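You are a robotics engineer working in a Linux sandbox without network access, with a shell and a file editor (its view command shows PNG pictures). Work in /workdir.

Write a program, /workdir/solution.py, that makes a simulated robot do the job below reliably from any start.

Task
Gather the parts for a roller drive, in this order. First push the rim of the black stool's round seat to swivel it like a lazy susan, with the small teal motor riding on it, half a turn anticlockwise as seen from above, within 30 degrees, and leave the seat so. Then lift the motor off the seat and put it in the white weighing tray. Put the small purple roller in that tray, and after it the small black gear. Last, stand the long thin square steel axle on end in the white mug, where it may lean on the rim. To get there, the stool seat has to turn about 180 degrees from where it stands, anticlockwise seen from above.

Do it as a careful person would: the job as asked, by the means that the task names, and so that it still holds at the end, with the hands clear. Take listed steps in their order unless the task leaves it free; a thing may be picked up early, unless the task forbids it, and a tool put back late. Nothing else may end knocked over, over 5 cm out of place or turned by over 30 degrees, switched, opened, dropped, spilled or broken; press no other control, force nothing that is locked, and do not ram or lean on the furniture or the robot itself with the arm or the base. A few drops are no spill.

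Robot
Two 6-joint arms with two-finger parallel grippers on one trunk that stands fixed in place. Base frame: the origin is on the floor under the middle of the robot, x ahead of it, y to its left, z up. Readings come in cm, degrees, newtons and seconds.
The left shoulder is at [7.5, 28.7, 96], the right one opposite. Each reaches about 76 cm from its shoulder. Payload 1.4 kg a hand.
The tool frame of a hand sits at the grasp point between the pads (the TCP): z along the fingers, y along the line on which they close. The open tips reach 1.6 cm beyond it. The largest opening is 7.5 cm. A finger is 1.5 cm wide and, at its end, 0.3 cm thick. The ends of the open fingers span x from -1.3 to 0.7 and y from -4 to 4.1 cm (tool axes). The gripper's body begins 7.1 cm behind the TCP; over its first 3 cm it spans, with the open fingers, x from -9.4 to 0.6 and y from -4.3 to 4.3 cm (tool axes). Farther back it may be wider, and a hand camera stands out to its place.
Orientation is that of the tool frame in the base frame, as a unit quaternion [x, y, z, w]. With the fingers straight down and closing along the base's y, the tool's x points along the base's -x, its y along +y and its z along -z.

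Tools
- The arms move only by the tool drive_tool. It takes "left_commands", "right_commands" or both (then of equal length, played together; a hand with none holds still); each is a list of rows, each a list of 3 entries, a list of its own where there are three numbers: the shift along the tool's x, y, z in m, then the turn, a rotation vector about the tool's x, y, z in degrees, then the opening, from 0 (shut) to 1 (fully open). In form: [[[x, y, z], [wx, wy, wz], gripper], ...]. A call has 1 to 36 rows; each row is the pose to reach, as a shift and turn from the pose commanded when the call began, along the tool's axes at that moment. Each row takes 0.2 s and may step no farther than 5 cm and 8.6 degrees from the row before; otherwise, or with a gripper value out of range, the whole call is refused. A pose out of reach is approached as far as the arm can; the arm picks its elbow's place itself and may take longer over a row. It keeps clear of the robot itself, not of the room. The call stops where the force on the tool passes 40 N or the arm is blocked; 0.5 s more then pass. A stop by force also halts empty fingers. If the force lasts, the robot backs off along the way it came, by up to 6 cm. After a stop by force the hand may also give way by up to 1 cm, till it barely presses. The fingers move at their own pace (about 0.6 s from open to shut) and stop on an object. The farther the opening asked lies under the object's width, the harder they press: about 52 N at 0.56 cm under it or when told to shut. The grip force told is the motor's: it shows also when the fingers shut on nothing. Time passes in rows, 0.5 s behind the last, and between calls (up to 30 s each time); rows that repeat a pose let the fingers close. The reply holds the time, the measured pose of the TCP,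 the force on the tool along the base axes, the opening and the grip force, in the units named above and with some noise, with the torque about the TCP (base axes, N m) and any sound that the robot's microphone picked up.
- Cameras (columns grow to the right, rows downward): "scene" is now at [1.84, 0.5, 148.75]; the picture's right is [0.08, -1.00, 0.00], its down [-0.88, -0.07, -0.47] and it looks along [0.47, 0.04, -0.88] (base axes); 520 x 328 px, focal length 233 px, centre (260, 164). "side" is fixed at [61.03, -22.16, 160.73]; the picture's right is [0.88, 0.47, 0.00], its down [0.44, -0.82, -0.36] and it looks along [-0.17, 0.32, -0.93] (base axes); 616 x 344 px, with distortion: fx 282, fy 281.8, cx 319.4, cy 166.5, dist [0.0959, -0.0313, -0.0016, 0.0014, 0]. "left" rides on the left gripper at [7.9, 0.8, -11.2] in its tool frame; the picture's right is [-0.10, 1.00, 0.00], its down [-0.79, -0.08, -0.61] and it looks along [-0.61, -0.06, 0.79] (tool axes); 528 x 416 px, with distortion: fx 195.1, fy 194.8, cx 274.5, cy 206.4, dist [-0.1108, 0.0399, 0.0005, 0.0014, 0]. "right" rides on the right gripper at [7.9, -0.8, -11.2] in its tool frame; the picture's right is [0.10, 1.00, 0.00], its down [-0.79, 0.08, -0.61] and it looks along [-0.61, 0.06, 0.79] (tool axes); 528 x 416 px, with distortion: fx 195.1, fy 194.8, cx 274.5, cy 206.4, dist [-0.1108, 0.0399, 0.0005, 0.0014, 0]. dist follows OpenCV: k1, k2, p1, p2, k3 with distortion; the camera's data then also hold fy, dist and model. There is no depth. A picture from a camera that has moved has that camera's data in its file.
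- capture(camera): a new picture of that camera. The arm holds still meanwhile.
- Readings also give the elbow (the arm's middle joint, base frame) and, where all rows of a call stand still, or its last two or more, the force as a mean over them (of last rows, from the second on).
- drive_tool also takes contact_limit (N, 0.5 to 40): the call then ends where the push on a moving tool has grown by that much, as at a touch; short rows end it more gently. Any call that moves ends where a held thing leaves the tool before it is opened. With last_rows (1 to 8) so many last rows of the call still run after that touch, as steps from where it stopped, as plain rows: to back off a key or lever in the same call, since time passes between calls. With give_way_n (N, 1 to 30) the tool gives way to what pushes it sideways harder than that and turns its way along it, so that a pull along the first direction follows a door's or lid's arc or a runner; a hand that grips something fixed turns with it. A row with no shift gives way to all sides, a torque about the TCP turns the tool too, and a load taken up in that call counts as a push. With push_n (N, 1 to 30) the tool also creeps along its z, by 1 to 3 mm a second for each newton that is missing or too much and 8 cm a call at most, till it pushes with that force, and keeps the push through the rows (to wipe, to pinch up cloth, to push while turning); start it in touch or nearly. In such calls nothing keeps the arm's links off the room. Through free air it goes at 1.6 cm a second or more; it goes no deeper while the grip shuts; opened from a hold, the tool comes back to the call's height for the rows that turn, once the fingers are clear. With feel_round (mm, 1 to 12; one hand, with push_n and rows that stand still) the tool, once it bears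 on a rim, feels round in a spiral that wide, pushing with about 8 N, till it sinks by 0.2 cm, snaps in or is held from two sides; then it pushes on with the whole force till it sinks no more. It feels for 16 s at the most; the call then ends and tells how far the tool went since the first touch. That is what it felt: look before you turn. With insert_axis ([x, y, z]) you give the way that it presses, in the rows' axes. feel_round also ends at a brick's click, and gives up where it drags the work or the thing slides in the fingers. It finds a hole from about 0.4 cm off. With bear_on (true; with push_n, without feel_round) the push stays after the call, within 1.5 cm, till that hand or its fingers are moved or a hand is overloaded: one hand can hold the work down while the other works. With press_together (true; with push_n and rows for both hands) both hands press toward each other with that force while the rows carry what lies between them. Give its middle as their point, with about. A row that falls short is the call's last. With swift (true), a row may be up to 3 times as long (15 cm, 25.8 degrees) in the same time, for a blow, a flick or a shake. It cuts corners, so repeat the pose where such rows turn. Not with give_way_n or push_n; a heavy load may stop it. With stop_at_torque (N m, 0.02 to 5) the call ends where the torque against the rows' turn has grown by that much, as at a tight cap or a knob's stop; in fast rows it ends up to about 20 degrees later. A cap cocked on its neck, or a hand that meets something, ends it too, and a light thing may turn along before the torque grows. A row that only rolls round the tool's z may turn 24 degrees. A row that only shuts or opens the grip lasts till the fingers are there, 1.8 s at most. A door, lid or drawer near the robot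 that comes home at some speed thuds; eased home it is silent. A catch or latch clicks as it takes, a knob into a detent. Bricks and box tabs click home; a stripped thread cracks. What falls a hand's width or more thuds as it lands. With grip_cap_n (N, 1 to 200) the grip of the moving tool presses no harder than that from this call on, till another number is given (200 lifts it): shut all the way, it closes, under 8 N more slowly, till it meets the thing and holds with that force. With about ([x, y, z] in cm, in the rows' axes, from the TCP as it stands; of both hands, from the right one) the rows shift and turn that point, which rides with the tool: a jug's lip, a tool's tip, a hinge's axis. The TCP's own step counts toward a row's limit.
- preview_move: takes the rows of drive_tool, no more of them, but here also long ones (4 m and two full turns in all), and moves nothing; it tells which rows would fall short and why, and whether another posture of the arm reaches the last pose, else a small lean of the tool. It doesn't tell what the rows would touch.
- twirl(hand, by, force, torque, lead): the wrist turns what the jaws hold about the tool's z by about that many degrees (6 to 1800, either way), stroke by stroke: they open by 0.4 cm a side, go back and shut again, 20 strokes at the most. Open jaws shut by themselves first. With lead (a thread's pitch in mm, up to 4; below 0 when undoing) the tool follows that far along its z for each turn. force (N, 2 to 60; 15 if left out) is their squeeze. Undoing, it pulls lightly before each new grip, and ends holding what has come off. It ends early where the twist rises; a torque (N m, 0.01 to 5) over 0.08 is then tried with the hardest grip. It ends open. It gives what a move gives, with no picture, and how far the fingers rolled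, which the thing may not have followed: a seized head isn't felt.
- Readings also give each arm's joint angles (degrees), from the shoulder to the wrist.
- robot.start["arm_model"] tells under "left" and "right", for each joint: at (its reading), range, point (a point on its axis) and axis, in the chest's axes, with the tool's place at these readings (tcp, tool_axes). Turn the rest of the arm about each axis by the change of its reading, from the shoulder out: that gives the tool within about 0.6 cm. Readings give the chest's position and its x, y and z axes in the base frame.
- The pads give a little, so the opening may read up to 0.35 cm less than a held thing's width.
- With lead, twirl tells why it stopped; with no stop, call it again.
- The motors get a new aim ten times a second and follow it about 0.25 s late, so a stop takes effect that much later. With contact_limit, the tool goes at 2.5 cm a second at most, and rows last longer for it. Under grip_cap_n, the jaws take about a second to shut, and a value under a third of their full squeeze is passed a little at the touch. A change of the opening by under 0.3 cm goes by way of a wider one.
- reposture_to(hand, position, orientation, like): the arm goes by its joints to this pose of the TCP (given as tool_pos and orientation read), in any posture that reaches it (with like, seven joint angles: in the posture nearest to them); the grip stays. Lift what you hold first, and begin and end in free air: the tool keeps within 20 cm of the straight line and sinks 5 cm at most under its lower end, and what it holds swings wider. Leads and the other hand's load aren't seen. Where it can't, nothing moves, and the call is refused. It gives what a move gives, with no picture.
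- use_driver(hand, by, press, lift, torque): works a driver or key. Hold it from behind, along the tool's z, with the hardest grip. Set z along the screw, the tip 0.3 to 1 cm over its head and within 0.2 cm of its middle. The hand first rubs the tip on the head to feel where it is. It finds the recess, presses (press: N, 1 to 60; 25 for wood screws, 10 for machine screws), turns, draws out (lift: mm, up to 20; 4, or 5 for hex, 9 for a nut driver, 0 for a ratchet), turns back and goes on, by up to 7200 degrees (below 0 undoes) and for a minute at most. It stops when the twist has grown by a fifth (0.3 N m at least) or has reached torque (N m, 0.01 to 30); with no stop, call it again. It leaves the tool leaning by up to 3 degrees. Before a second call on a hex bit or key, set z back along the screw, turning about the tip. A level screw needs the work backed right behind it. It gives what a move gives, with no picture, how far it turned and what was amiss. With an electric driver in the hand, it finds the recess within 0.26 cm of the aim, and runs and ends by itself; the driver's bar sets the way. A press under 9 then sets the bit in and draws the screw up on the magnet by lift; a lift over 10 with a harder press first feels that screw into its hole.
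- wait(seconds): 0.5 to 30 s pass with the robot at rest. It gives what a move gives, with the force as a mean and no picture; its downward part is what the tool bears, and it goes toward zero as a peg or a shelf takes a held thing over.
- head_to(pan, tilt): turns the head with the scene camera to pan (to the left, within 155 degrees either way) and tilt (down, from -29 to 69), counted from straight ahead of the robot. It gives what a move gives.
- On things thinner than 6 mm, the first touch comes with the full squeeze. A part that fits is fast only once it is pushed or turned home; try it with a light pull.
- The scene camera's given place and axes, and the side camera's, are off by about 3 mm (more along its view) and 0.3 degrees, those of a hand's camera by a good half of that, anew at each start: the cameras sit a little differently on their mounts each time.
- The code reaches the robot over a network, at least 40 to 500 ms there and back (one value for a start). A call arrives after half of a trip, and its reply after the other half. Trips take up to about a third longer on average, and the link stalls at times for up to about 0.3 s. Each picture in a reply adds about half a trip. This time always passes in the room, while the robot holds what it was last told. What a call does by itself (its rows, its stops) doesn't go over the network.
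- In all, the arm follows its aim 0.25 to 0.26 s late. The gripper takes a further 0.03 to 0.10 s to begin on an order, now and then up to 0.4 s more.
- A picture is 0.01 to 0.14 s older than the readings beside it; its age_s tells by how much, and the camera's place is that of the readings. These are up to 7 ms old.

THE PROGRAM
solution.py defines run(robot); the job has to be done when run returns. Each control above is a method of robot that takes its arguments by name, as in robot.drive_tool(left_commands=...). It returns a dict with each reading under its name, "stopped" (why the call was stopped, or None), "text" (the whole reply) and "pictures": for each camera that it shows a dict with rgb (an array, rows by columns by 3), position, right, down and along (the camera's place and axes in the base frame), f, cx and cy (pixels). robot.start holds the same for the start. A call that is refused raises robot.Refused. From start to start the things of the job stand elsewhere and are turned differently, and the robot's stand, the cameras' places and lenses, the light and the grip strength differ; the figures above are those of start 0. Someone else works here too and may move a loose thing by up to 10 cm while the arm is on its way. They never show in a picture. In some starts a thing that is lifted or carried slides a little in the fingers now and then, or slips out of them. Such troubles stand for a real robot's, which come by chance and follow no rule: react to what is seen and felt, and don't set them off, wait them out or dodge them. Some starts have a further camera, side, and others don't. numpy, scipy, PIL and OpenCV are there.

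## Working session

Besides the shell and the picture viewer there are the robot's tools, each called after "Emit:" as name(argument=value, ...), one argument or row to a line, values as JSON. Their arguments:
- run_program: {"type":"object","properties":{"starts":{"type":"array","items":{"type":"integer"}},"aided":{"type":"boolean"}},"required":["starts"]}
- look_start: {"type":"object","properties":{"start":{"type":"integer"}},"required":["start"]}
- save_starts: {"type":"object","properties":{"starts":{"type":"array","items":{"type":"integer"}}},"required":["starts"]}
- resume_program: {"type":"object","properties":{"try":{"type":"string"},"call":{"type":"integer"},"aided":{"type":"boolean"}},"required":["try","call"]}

Start 0 reads:
time_s: 0.0
left_tool_pos: [25.56, 9.88, 102.63]
left_orientation: [0.001, 1.0, 0.0, 0.004]
left_contact_force: [0.0, 0.0, 0.0]
left_moment: [0.01, 0.02, 0.01]
left_gripper_width: 7.5
left_grip_force: 0.1
left_joint angles: [40.1, 9.5, 0.0, 83.6, 86.5, 90.2, 40.1]
left_elbow: [10.9, 25.9, 121.99]
right_tool_pos: [25.74, -9.0, 102.55]
right_orientation: [-0.002, 1.0, -0.007, -0.002]
right_contact_force: [-0.8, -0.9, -0.2]
right_moment: [0.01, -0.03, 0.01]
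right_gripper_width: 7.5
right_grip_force: 0.0
right_joint angles: [41.3, 12.1, 0.0, 80.8, 87.9, 90.4, 41.1]
right_elbow: [11.7, -25.02, 121.79]
chest position: [-0.0, -0.0, 96.01]
chest axes: [[1.0, -0.0002, 0.0], [0.0002, 1.0, 0.0], [0.0, 0.0, 1.0]]
head pan, tilt: [4.4, 61.8]
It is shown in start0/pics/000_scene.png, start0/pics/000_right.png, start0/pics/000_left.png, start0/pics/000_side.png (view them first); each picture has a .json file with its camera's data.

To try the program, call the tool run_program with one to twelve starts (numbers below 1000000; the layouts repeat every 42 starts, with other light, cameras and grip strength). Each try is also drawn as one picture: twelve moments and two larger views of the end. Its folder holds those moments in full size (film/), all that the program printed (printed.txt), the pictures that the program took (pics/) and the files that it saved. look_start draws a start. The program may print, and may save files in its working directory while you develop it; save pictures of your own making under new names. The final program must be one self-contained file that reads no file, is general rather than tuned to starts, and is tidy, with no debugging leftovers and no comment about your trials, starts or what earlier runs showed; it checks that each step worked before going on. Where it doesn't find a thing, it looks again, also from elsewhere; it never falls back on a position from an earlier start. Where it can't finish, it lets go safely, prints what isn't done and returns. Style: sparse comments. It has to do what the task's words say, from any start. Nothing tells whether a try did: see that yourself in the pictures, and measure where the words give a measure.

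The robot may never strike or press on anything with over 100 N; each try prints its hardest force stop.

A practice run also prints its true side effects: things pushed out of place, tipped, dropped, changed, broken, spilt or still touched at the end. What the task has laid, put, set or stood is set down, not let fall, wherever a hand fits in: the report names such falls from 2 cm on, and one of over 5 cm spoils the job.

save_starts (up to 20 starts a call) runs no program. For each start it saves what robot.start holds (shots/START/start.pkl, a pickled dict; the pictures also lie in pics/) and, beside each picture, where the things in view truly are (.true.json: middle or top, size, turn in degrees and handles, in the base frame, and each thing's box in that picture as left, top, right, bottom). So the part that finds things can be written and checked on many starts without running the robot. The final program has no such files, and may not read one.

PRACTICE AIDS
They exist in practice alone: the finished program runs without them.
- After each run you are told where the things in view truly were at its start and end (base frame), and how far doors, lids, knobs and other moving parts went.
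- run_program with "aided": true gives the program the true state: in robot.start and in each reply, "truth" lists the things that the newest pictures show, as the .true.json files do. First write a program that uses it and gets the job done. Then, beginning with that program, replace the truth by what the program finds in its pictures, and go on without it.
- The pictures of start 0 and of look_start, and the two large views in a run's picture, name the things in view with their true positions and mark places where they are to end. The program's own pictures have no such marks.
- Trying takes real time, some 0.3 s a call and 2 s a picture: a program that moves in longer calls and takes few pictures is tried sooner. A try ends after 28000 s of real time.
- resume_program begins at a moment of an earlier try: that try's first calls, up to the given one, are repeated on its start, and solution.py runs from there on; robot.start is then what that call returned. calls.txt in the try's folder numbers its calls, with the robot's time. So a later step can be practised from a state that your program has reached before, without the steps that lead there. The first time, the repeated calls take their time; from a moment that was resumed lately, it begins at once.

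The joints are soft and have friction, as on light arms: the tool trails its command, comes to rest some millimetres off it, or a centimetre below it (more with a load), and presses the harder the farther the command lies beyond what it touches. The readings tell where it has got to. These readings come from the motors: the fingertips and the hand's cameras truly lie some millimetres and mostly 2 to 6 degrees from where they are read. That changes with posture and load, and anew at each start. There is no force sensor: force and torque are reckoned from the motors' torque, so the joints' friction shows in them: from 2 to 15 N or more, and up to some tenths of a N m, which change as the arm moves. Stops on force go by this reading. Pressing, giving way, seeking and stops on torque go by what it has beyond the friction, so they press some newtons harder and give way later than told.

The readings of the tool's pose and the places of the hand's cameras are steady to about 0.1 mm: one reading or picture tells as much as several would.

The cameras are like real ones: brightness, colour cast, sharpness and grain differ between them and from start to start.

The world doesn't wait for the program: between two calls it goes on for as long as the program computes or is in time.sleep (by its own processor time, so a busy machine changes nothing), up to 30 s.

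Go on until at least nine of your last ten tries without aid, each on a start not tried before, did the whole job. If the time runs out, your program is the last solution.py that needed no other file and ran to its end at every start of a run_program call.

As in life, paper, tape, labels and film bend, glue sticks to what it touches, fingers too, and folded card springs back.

```bash
cd /workdir; ls -laR . | head -50; cat start0/pics/*.json; nproc; python3 -c "import cv2, scipy, numpy; print(cv2.__version__, scipy.__version__, numpy.__version__)"; pip list 2>/dev/null
```

```text
.:
total 16
drwxr-xr-x  4 agent agent 4096 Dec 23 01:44 .
drwxr-xr-x 22 root  root  4096 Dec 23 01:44 ..
drwxr-xr-x  2 agent agent 4096 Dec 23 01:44 pics
drwxr-xr-x  3 agent agent 4096 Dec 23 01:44 start0

./pics:
total 8
drwxr-xr-x 2 agent agent 4096 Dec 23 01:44 .
drwxr-xr-x 4 agent agent 4096 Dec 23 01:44 ..

./start0:
total 12
drwxr-xr-x 3 agent agent 4096 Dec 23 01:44 .
drwxr-xr-x 4 agent agent 4096 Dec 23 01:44 ..
drwxr-xr-x 2 agent agent 4096 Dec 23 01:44 pics

./start0/pics:
total 1192
drwxr-xr-x 2 agent agent   4096 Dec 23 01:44 .
drwxr-xr-x 3 agent agent   4096 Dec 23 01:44 ..
-rw-r--r-- 1 agent agent    275 Jan  1  1970 000_left.json
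-rw-r--r-- 1 agent agent 265912 Jan  1  1970 000_left.png
-rw-r--r-- 1 agent agent    275 Jan  1  1970 000_right.json
-rw-r--r-- 1 agent agent 315999 Jan  1  1970 000_right.png
-rw-r--r-- 1 agent agent    192 Jan  1  1970 000_scene.json
-rw-r--r-- 1 agent agent 266191 Jan  1  1970 000_scene.png
-rw-r--r-- 1 agent agent    275 Jan  1  1970 000_side.json
-rw-r--r-- 1 agent agent 341629 Jan  1  1970 000_side.png
{"position": [17.57, 10.55, 113.82], "right": [0.0987, 0.9951, -0.0001], "down": [0.7827, -0.0776, 0.6176], "along": [0.6146, -0.061, -0.7864], "f": 195.1, "cx": 274.5, "cy": 206.4, "fy": 194.8, "dist": [-0.1108, 0.0399, 0.0005, 0.0014, 0], "model": "radial", "age_s": 0.045}{"position": [17.82, -9.58, 113.72], "right": [-0.1018, 0.9947, -0.0142], "down": [0.7899, 0.0894, 0.6066], "along": [0.6047, 0.0505, -0.7949], "f": 195.1, "cx": 274.5, "cy": 206.4, "fy": 194.8, "dist": [-0.1108, 0.0399, 0.0005, 0.0014, 0], "model": "radial", "age_s": 0.046}{"position": [1.84, 0.5, 148.75], "right": [0.0767, -0.9971, 0.0], "down": [-0.8788, -0.0676, -0.4724], "along": [0.471, 0.0363, -0.8814], "f": 233.1, "cx": 260.0, "cy": 164.0, "age_s": 0.048}{"position": [61.03, -22.16, 160.73], "right": [0.8806, 0.4738, 0.0], "down": [0.4413, -0.8203, -0.3639], "along": [-0.1724, 0.3204, -0.9315], "f": 282.0, "cx": 319.4, "cy": 166.5, "fy": 281.8, "dist": [0.0959, -0.0313, -0.0016, 0.0014, 0], "model": "radial", "age_s": 0.043}2
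4.12.0 1.16.1 2.3.5
```

View /workdir/start0/pics/000_scene.png

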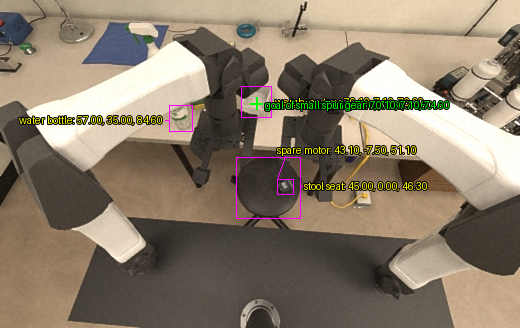

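View /workdir/start0/pics/000_right.png

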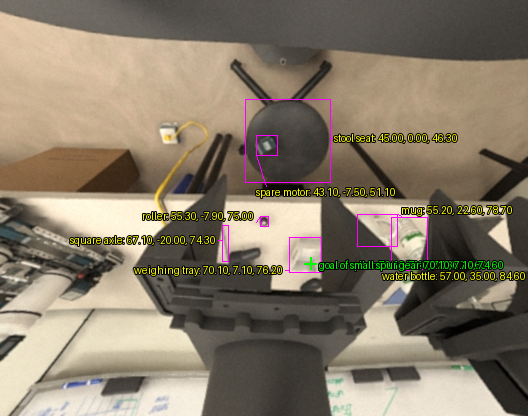

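View /workdir/start0/pics/000_left.png

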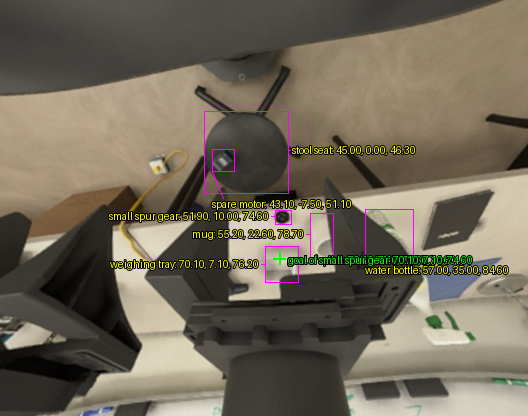

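View /workdir/start0/pics/000_side.png

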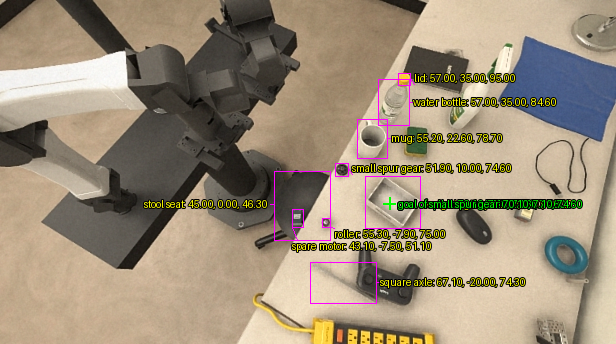

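Emit:
save_starts(
  starts=[0,1,2,3,4,5,6,7,8,9,10,11,12,13,14,15,16,17,18,19],
)

```text
shots/0: start.pkl, pics/000_scene.true.json, pics/000_right.true.json, pics/000_left.true.json, pics/000_side.true.json
shots/1: start.pkl, pics/000_scene.true.json, pics/000_right.true.json, pics/000_left.true.json, pics/000_side.true.json
shots/2: start.pkl, pics/000_scene.true.json, pics/000_right.true.json, pics/000_left.true.json, pics/000_side.true.json
shots/3: start.pkl, pics/000_scene.true.json, pics/000_right.true.json, pics/000_left.true.json, pics/000_side.true.json
shots/4: start.pkl, pics/000_scene.true.json, pics/000_right.true.json, pics/000_left.true.json, pics/000_side.true.json
shots/5: start.pkl, pics/000_scene.true.json, pics/000_right.true.json, pics/000_left.true.json, pics/000_side.true.json
shots/6: start.pkl, pics/000_scene.true.json, pics/000_right.true.json, pics/000_left.true.json, pics/000_side.true.json
shots/7: start.pkl, pics/000_scene.true.json, pics/000_right.true.json, pics/000_left.true.json, pics/000_side.true.json
shots/8: start.pkl, pics/000_scene.true.json, pics/000_right.true.json, pics/000_left.true.json, pics/000_side.true.json
shots/9: start.pkl, pics/000_scene.true.json, pics/000_right.true.json, pics/000_left.true.json, pics/000_side.true.json
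shots/10: start.pkl, pics/000_scene.true.json, pics/000_right.true.json, pics/000_left.true.json, pics/000_side.true.json
shots/11: start.pkl, pics/000_scene.true.json, pics/000_right.true.json, pics/000_left.true.json, pics/000_side.true.json
shots/12: start.pkl, pics/000_scene.true.json, pics/000_right.true.json, pics/000_left.true.json, pics/000_side.true.json
shots/13: start.pkl, pics/000_scene.true.json, pics/000_right.true.json, pics/000_left.true.json, pics/000_side.true.json
shots/14: start.pkl, pics/000_scene.true.json, pics/000_right.true.json, pics/000_left.true.json, pics/000_side.true.json
shots/15: start.pkl, pics/000_scene.true.json, pics/000_right.true.json, pics/000_left.true.json, pics/000_side.true.json
shots/16: start.pkl, pics/000_scene.true.json, pics/000_right.true.json, pics/000_left.true.json, pics/000_side.true.json
shots/17: start.pkl, pics/000_scene.true.json, pics/000_right.true.json, pics/000_left.true.json, pics/000_side.true.json
shots/18: start.pkl, pics/000_scene.true.json, pics/000_right.true.json, pics/000_left.true.json, pics/000_side.true.json
shots/19: start.pkl, pics/000_scene.true.json, pics/000_right.true.json, pics/000_left.true.json, pics/000_side.true.json
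```

```bash
cd /workdir; ls shots/0 shots/0/pics; for f in shots/0/pics/*.true.json; do echo $f; cat $f; echo; done; python3 -c "
import pickle
d=pickle.load(open('shots/0/start.pkl','rb'))
for k,v in d.items():
    if k=='pictures':
        for c,p in v.items(): print(c,{a:(b if a!='rgb' else b.shape) for a,b in p.items()})
    else: print(k,repr(v))
"
```

```text
shots/0:
pics
start.pkl

shots/0/pics:
000_left.json
000_left.png
000_left.true.json
000_right.json
000_right.png
000_right.true.json
000_scene.json
000_scene.png
000_scene.true.json
000_side.json
000_side.png
000_side.true.json
shots/0/pics/000_left.true.json
{"time_s": 0.0, "things": [{"name": "stool seat", "centre": [45.0, 0.0, 46.3], "moves": "turns", "axis": [0.0, 0.0, 1.0], "pivot": [45.0, 0.0, 0.0], "now": -0.0, "shut_open": [0.0, 360.0], "box": [204, 111, 288, 193]}, {"name": "spare motor", "centre": [43.1, -7.5, 51.1], "size": [3.9, 6.2, 3.3], "yaw": -151.0, "tilt": 0, "foot_top_z": [49.5, 52.8], "box": [212, 149, 234, 171]}, {"name": "weighing tray", "centre": [70.1, 7.1, 76.2], "size": [12.5, 9.5, 4.5], "yaw": -10.0, "tilt": 0, "foot_top_z": [74.0, 78.5], "box": [265, 246, 298, 282]}, {"name": "roller", "centre": [55.3, -7.9, 75.0], "size": [2.5, 2.5, 2.0], "yaw": -6.0, "tilt": 0, "foot_top_z": [74.0, 76.0]}, {"name": "small spur gear", "centre": [51.9, 10.0, 74.6], "size": [4.0, 3.9, 1.3], "yaw": 155.0, "tilt": 0, "foot_top_z": [74.0, 75.3], "box": [275, 210, 291, 224]}, {"name": "square axle", "centre": [67.1, -20.0, 74.3], "size": [20.1, 0.6, 0.6], "yaw": 0.0, "tilt": 0, "foot_top_z": [74.0, 74.6]}, {"name": "mug", "centre": [55.2, 22.6, 78.7], "size": [11.6, 7.8, 9.5], "yaw": 123.0, "tilt": 0, "foot_top_z": [74.0, 83.5], "handles": [[52.4, 27.1, 79.5]], "box": [310, 213, 333, 259]}, {"name": "lid",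 "centre": [57.0, 35.0, 95.0], "size": [3.2, 3.2, 1.3], "yaw": -90.0, "tilt": 0, "foot_top_z": [94.3, 95.6]}, {"name": "water bottle", "centre": [57.0, 35.0, 84.6], "size": [6.4, 6.4, 21.3], "yaw": -90.0, "tilt": 0, "foot_top_z": [74.0, 95.3], "box": [365, 209, 413, 260]}]}
shots/0/pics/000_right.true.json
{"time_s": 0.0, "things": [{"name": "stool seat", "centre": [45.0, 0.0, 46.3], "moves": "turns", "axis": [0.0, 0.0, 1.0], "pivot": [45.0, 0.0, 0.0], "now": -0.0, "shut_open": [0.0, 360.0], "box": [245, 99, 330, 182]}, {"name": "spare motor", "centre": [43.1, -7.5, 51.1], "size": [3.9, 6.2, 3.3], "yaw": -151.0, "tilt": 0, "foot_top_z": [49.5, 52.8], "box": [256, 135, 277, 155]}, {"name": "weighing tray", "centre": [70.1, 7.1, 76.2], "size": [12.5, 9.5, 4.5], "yaw": -10.0, "tilt": 0, "foot_top_z": [74.0, 78.5], "box": [289, 237, 321, 272]}, {"name": "roller", "centre": [55.3, -7.9, 75.0], "size": [2.5, 2.5, 2.0], "yaw": -6.0, "tilt": 0, "foot_top_z": [74.0, 76.0], "box": [260, 216, 268, 226]}, {"name": "small spur gear", "centre": [51.9, 10.0, 74.6], "size": [4.0, 3.9, 1.3], "yaw": 155.0, "tilt": 0, "foot_top_z": [74.0, 75.3]}, {"name": "square axle", "centre": [67.1, -20.0, 74.3], "size": [20.1, 0.6, 0.6], "yaw": 0.0, "tilt": 0, "foot_top_z": [74.0, 74.6], "box": [222, 225, 228, 261]}, {"name": "mug", "centre": [55.2, 22.6, 78.7], "size": [11.6, 7.8, 9.5], "yaw": 123.0, "tilt": 0, "foot_top_z": [74.0, 83.5], "handles": [[52.4, 27.1, 79.5]], "box": [357, 214, 397, 246]}, {"name": "lid", "centre": [57.0, 35.0, 95.0], "size": [3.2, 3.2, 1.3], "yaw": -90.0, "tilt": 0, "foot_top_z": [94.3, 95.6]}, {"name": "water bottle", "centre": [57.0, 35.0, 84.6], "size": [6.4, 6.4, 21.3], "yaw": -90.0, "tilt": 0, "foot_top_z": [74.0, 95.3], "box": [391, 217, 427, 269]}]}
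shots/0/pics/000_scene.true.json
{"time_s": 0.0, "things": [{"name": "stool seat", "centre": [45.0, 0.0, 46.3], "moves": "turns", "axis": [0.0, 0.0, 1.0], "pivot": [45.0, 0.0, 0.0], "now": -0.0, "shut_open": [0.0, 360.0], "box": [236, 157, 300, 218]}, {"name": "spare motor", "centre": [43.1, -7.5, 51.1], "size": [3.9, 6.2, 3.3], "yaw": -151.0, "tilt": 0, "foot_top_z": [49.5, 52.8], "box": [277, 179, 293, 194]}, {"name": "weighing tray", "centre": [70.1, 7.1, 76.2], "size": [12.5, 9.5, 4.5], "yaw": -10.0, "tilt": 0, "foot_top_z": [74.0, 78.5], "box": [241, 86, 271, 117]}, {"name": "roller", "centre": [55.3, -7.9, 75.0], "size": [2.5, 2.5, 2.0], "yaw": -6.0, "tilt": 0, "foot_top_z": [74.0, 76.0]}, {"name": "small spur gear", "centre": [51.9, 10.0, 74.6], "size": [4.0, 3.9, 1.3], "yaw": 155.0, "tilt": 0, "foot_top_z": [74.0, 75.3]}, {"name": "square axle", "centre": [67.1, -20.0, 74.3], "size": [20.1, 0.6, 0.6], "yaw": 0.0, "tilt": 0, "foot_top_z": [74.0, 74.6]}, {"name": "mug", "centre": [55.2, 22.6, 78.7], "size": [11.6, 7.8, 9.5], "yaw": 123.0, "tilt": 0, "foot_top_z": [74.0, 83.5], "handles": [[52.4, 27.1, 79.5]]}, {"name": "lid", "centre": [57.0, 35.0, 95.0], "size": [3.2, 3.2, 1.3], "yaw": -90.0, "tilt": 0, "foot_top_z": [94.3, 95.6]}, {"name": "water bottle", "centre": [57.0, 35.0, 84.6], "size": [6.4, 6.4, 21.3], "yaw": -90.0, "tilt": 0, "foot_top_z": [74.0, 95.3], "box": [169, 105, 192, 131]}]}
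shots/0/pics/000_side.true.json
{"time_s": 0.0, "things": [{"name": "stool seat", "centre": [45.0, 0.0, 46.3], "moves": "turns", "axis": [0.0, 0.0, 1.0], "pivot": [45.0, 0.0, 0.0], "now": -0.0, "shut_open": [0.0, 360.0], "box": [274, 171, 330, 240]}, {"name": "spare motor", "centre": [43.1, -7.5, 51.1], "size": [3.9, 6.2, 3.3], "yaw": -151.0, "tilt": 0, "foot_top_z": [49.5, 52.8], "box": [292, 209, 303, 227]}, {"name": "weighing tray", "centre": [70.1, 7.1, 76.2], "size": [12.5, 9.5, 4.5], "yaw": -10.0, "tilt": 0, "foot_top_z": [74.0, 78.5], "box": [365, 176, 420, 228]}, {"name": "roller", "centre": [55.3, -7.9, 75.0], "size": [2.5, 2.5, 2.0], "yaw": -6.0, "tilt": 0, "foot_top_z": [74.0, 76.0], "box": [322, 218, 330, 227]}, {"name": "small spur gear", "centre": [51.9, 10.0, 74.6], "size": [4.0, 3.9, 1.3], "yaw": 155.0, "tilt": 0, "foot_top_z": [74.0, 75.3], "box": [335, 163, 348, 176]}, {"name": "square axle", "centre": [67.1, -20.0, 74.3], "size": [20.1, 0.6, 0.6], "yaw": 0.0, "tilt": 0, "foot_top_z": [74.0, 74.6], "box": [310, 262, 376, 303]}, {"name": "mug", "centre": [55.2, 22.6, 78.7], "size": [11.6, 7.8, 9.5], "yaw": 123.0, "tilt": 0, "foot_top_z": [74.0, 83.5], "handles": [[52.4, 27.1, 79.5]], "box": [357, 119, 387, 158]}, {"name": "lid", "centre": [57.0, 35.0, 95.0], "size": [3.2, 3.2, 1.3], "yaw": -90.0, "tilt": 0, "foot_top_z": [94.3, 95.6], "box": [398, 73, 410, 85]}, {"name": "water bottle", "centre": [57.0, 35.0, 84.6], "size": [6.4, 6.4, 21.3], "yaw": -90.0, "tilt": 0, "foot_top_z": [74.0, 95.3], "box": [378, 79, 409, 125]}]}
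stopped None
text 'time_s: 0.0\nleft_tool_pos: [25.56, 9.88, 102.63]\nleft_orientation: [0.001, 1.0, 0.0, 0.004]\nleft_contact_force: [0.0, 0.0, 0.0]\nleft_moment: [0.01, 0.02, 0.01]\nleft_gripper_width: 7.5\nleft_grip_force: 0.1\nleft_joint angles: [40.1, 9.5, 0.0, 83.6, 86.5, 90.2, 40.1]\nleft_elbow: [10.9, 25.9, 121.99]\nright_tool_pos: [25.74, -9.0, 102.55]\nright_orientation: [-0.002, 1.0, -0.007, -0.002]\nright_contact_force: [-0.8, -0.9, -0.2]\nright_moment: [0.01, -0.03, 0.01]\nright_gripper_width: 7.5\nright_grip_force: 0.0\nright_joint angles: [41.3, 12.1, 0.0, 80.8, 87.9, 90.4, 41.1]\nright_elbow: [11.7, -25.02, 121.79]\nchest position: [-0.0, -0.0, 96.01]\nchest axes: [[1.0, -0.0002, 0.0], [0.0002, 1.0, 0.0], [0.0, 0.0, 1.0]]\nhead pan, tilt: [4.4, 61.8]'
time_s 0.0
left_tool_pos [25.56, 9.88, 102.63]
left_orientation [0.001, 1.0, 0.0, 0.004]
left_contact_force [0.0, 0.0, 0.0]
left_moment [0.01, 0.02, 0.01]
left_gripper_width 7.5
left_grip_force 0.1
left_joint angles [40.1, 9.5, 0.0, 83.6, 86.5, 90.2, 40.1]
left_elbow [10.9, 25.9, 121.99]
right_tool_pos [25.74, -9.0, 102.55]
right_orientation [-0.002, 1.0, -0.007, -0.002]
right_contact_force [-0.8, -0.9, -0.2]
right_moment [0.01, -0.03, 0.01]
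right_gripper_width 7.5
right_grip_force 0.0
right_joint angles [41.3, 12.1, 0.0, 80.8, 87.9, 90.4, 41.1]
right_elbow [11.7, -25.02, 121.79]
chest position [-0.0, -0.0, 96.01]
chest axes [[1.0, -0.0002, 0.0], [0.0002, 1.0, 0.0], [0.0, 0.0, 1.0]]
head pan, tilt [4.4, 61.8]
scene {'position': array([  1.84,   0.5 , 148.75]), 'right': array([ 0.0767, -0.9971,  0.    ]), 'down': array([-0.8788, -0.0676, -0.4724]), 'along': array([ 0.471 ,  0.0363, -0.8814]), 'f': 233.1, 'cx': 260.0, 'cy': 164.0, 'age_s': 0.048, 'rgb': (328, 520, 3)}
right {'position': array([ 17.82,  -9.58, 113.72]), 'right': array([-0.1018,  0.9947, -0.0142]), 'down': array([0.7899, 0.0894, 0.6066]), 'along': array([ 0.6047,  0.0505, -0.7949]), 'f': 195.1, 'cx': 274.5, 'cy': 206.4, 'fy': 194.8, 'dist': array([-0.1108,  0.0399,  0.0005,  0.0014,  0.    ]), 'model': 'radial', 'age_s': 0.046, 'rgb': (416, 528, 3)}
left {'position': array([ 17.57,  10.55, 113.82]), 'right': array([ 9.870e-02,  9.951e-01, -1.000e-04]), 'down': array([ 0.7827, -0.0776,  0.6176]), 'along': array([ 0.6146, -0.061 , -0.7864]), 'f': 195.1, 'cx': 274.5, 'cy': 206.4, 'fy': 194.8, 'dist': array([-0.1108,  0.0399,  0.0005,  0.0014,  0.    ]), 'model': 'radial', 'age_s': 0.045, 'rgb': (416, 528, 3)}
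side {'position': array([ 61.03, -22.16, 160.73]), 'right': array([0.8806, 0.4738, 0.    ]), 'down': array([ 0.4413, -0.8203, -0.3639]), 'along': array([-0.1724,  0.3204, -0.9315]), 'f': 282.0, 'cx': 319.4, 'cy': 166.5, 'fy': 281.8, 'dist': array([ 0.0959, -0.0313, -0.0016,  0.0014,  0.    ]), 'model': 'radial', 'age_s': 0.043, 'rgb': (344, 616, 3)}
arm_model {'left': {'at': [40.14, 9.5, 0.0, 83.62, 86.53, 90.24, 40.08], 'range': [[-148.0, 173.0], [-88.0, 118.0], [0.0, 0.0], [2.0, 175.0], [-88.0, 88.0], [2.0, 178.0], [-118.0, 118.0]], 'point': [[6.0, 30.0, -4.09], [7.53, 28.71, 0.0], [7.53, 28.71, 0.0], [10.86, 25.9, 26.04], [29.81, 9.92, 30.69], [32.87, 7.35, 23.32], [29.87, 9.89, 19.76]], 'axis': [[0.0, 0.0, -1.0], [0.6446, 0.7645, 0.0], [0.0, 0.0, 0.0], [0.6446, 0.7645, 0.0], [0.6446, 0.7645, 0.0], [0.7645, -0.6446, 0.0059], [-0.0072, 0.0007, 1.0]], 'slides': [False, False, False, False, False, False, False], 'tcp': [25.57, 9.89, 6.63], 'tool_axes': [[-1.0, 0.0011, -0.0072], [0.0011, 1.0, -0.0007], [0.0072, -0.0007, -1.0]]}, 'right': {'at': [41.3, 12.14, 0.0, 80.78, 87.85, 90.44, 41.07], 'range': [[-148.0, 173.0], [-88.0, 118.0], [0.0, 0.0], [2.0, 175.0], [-88.0, 88.0], [2.0, 178.0], [-118.0, 118.0]], 'point': [[6.0, -30.0, -4.09], [7.5, -28.68, 0.0], [7.5, -28.68, 0.0], [11.67, -25.01, 25.81], [30.29, -8.66, 30.55], [33.18, -6.13, 23.1], [30.19, -8.78, 19.62]], 'axis': [[0.0, 0.0, 1.0], [-0.6599, 0.7513, 0.0], [0.0, 0.0, 0.0], [-0.6599, 0.7513, 0.0], [-0.6599, 0.7513, 0.0], [-0.7513, -0.6599, 0.0136], [-0.0051, -0.0148, -0.9999]], 'slides': [False, False, False, False, False, False, False], 'tcp': [25.73, -9.0, 6.55], 'tool_axes': [[-1.0, -0.0039, 0.0052], [-0.004, 0.9999, -0.0147], [-0.0051, -0.0148, -0.9999]]}}
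```

Emit:
save_starts(
  starts=[20,21,22,23,24,25,26,27,28,29,30,31,32,33,34,35,36,37,38,39],
)

```text
shots/20: start.pkl, pics/000_scene.true.json, pics/000_right.true.json, pics/000_left.true.json, pics/000_side.true.json
shots/21: start.pkl, pics/000_scene.true.json, pics/000_right.true.json, pics/000_left.true.json, pics/000_side.true.json
shots/22: start.pkl, pics/000_scene.true.json, pics/000_right.true.json, pics/000_left.true.json, pics/000_side.true.json
shots/23: start.pkl, pics/000_scene.true.json, pics/000_right.true.json, pics/000_left.true.json, pics/000_side.true.json
shots/24: start.pkl, pics/000_scene.true.json, pics/000_right.true.json, pics/000_left.true.json, pics/000_side.true.json
shots/25: start.pkl, pics/000_scene.true.json, pics/000_right.true.json, pics/000_left.true.json, pics/000_side.true.json
shots/26: start.pkl, pics/000_scene.true.json, pics/000_right.true.json, pics/000_left.true.json, pics/000_side.true.json
shots/27: start.pkl, pics/000_scene.true.json, pics/000_right.true.json, pics/000_left.true.json, pics/000_side.true.json
shots/28: start.pkl, pics/000_scene.true.json, pics/000_right.true.json, pics/000_left.true.json, pics/000_side.true.json
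shots/29: start.pkl, pics/000_scene.true.json, pics/000_right.true.json, pics/000_left.true.json, pics/000_side.true.json
shots/30: start.pkl, pics/000_scene.true.json, pics/000_right.true.json, pics/000_left.true.json, pics/000_side.true.json
shots/31: start.pkl, pics/000_scene.true.json, pics/000_right.true.json, pics/000_left.true.json, pics/000_side.true.json
shots/32: start.pkl, pics/000_scene.true.json, pics/000_right.true.json, pics/000_left.true.json, pics/000_side.true.json
shots/33: start.pkl, pics/000_scene.true.json, pics/000_right.true.json, pics/000_left.true.json, pics/000_side.true.json
shots/34: start.pkl, pics/000_scene.true.json, pics/000_right.true.json, pics/000_left.true.json, pics/000_side.true.json
shots/35: start.pkl, pics/000_scene.true.json, pics/000_right.true.json, pics/000_left.true.json, pics/000_side.true.json
shots/36: start.pkl, pics/000_scene.true.json, pics/000_right.true.json, pics/000_left.true.json, pics/000_side.true.json
shots/37: start.pkl, pics/000_scene.true.json, pics/000_right.true.json, pics/000_left.true.json, pics/000_side.true.json
shots/38: start.pkl, pics/000_scene.true.json, pics/000_right.true.json, pics/000_left.true.json, pics/000_side.true.json
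shots/39: start.pkl, pics/000_scene.true.json, pics/000_right.true.json, pics/000_left.true.json, pics/000_side.true.json
```

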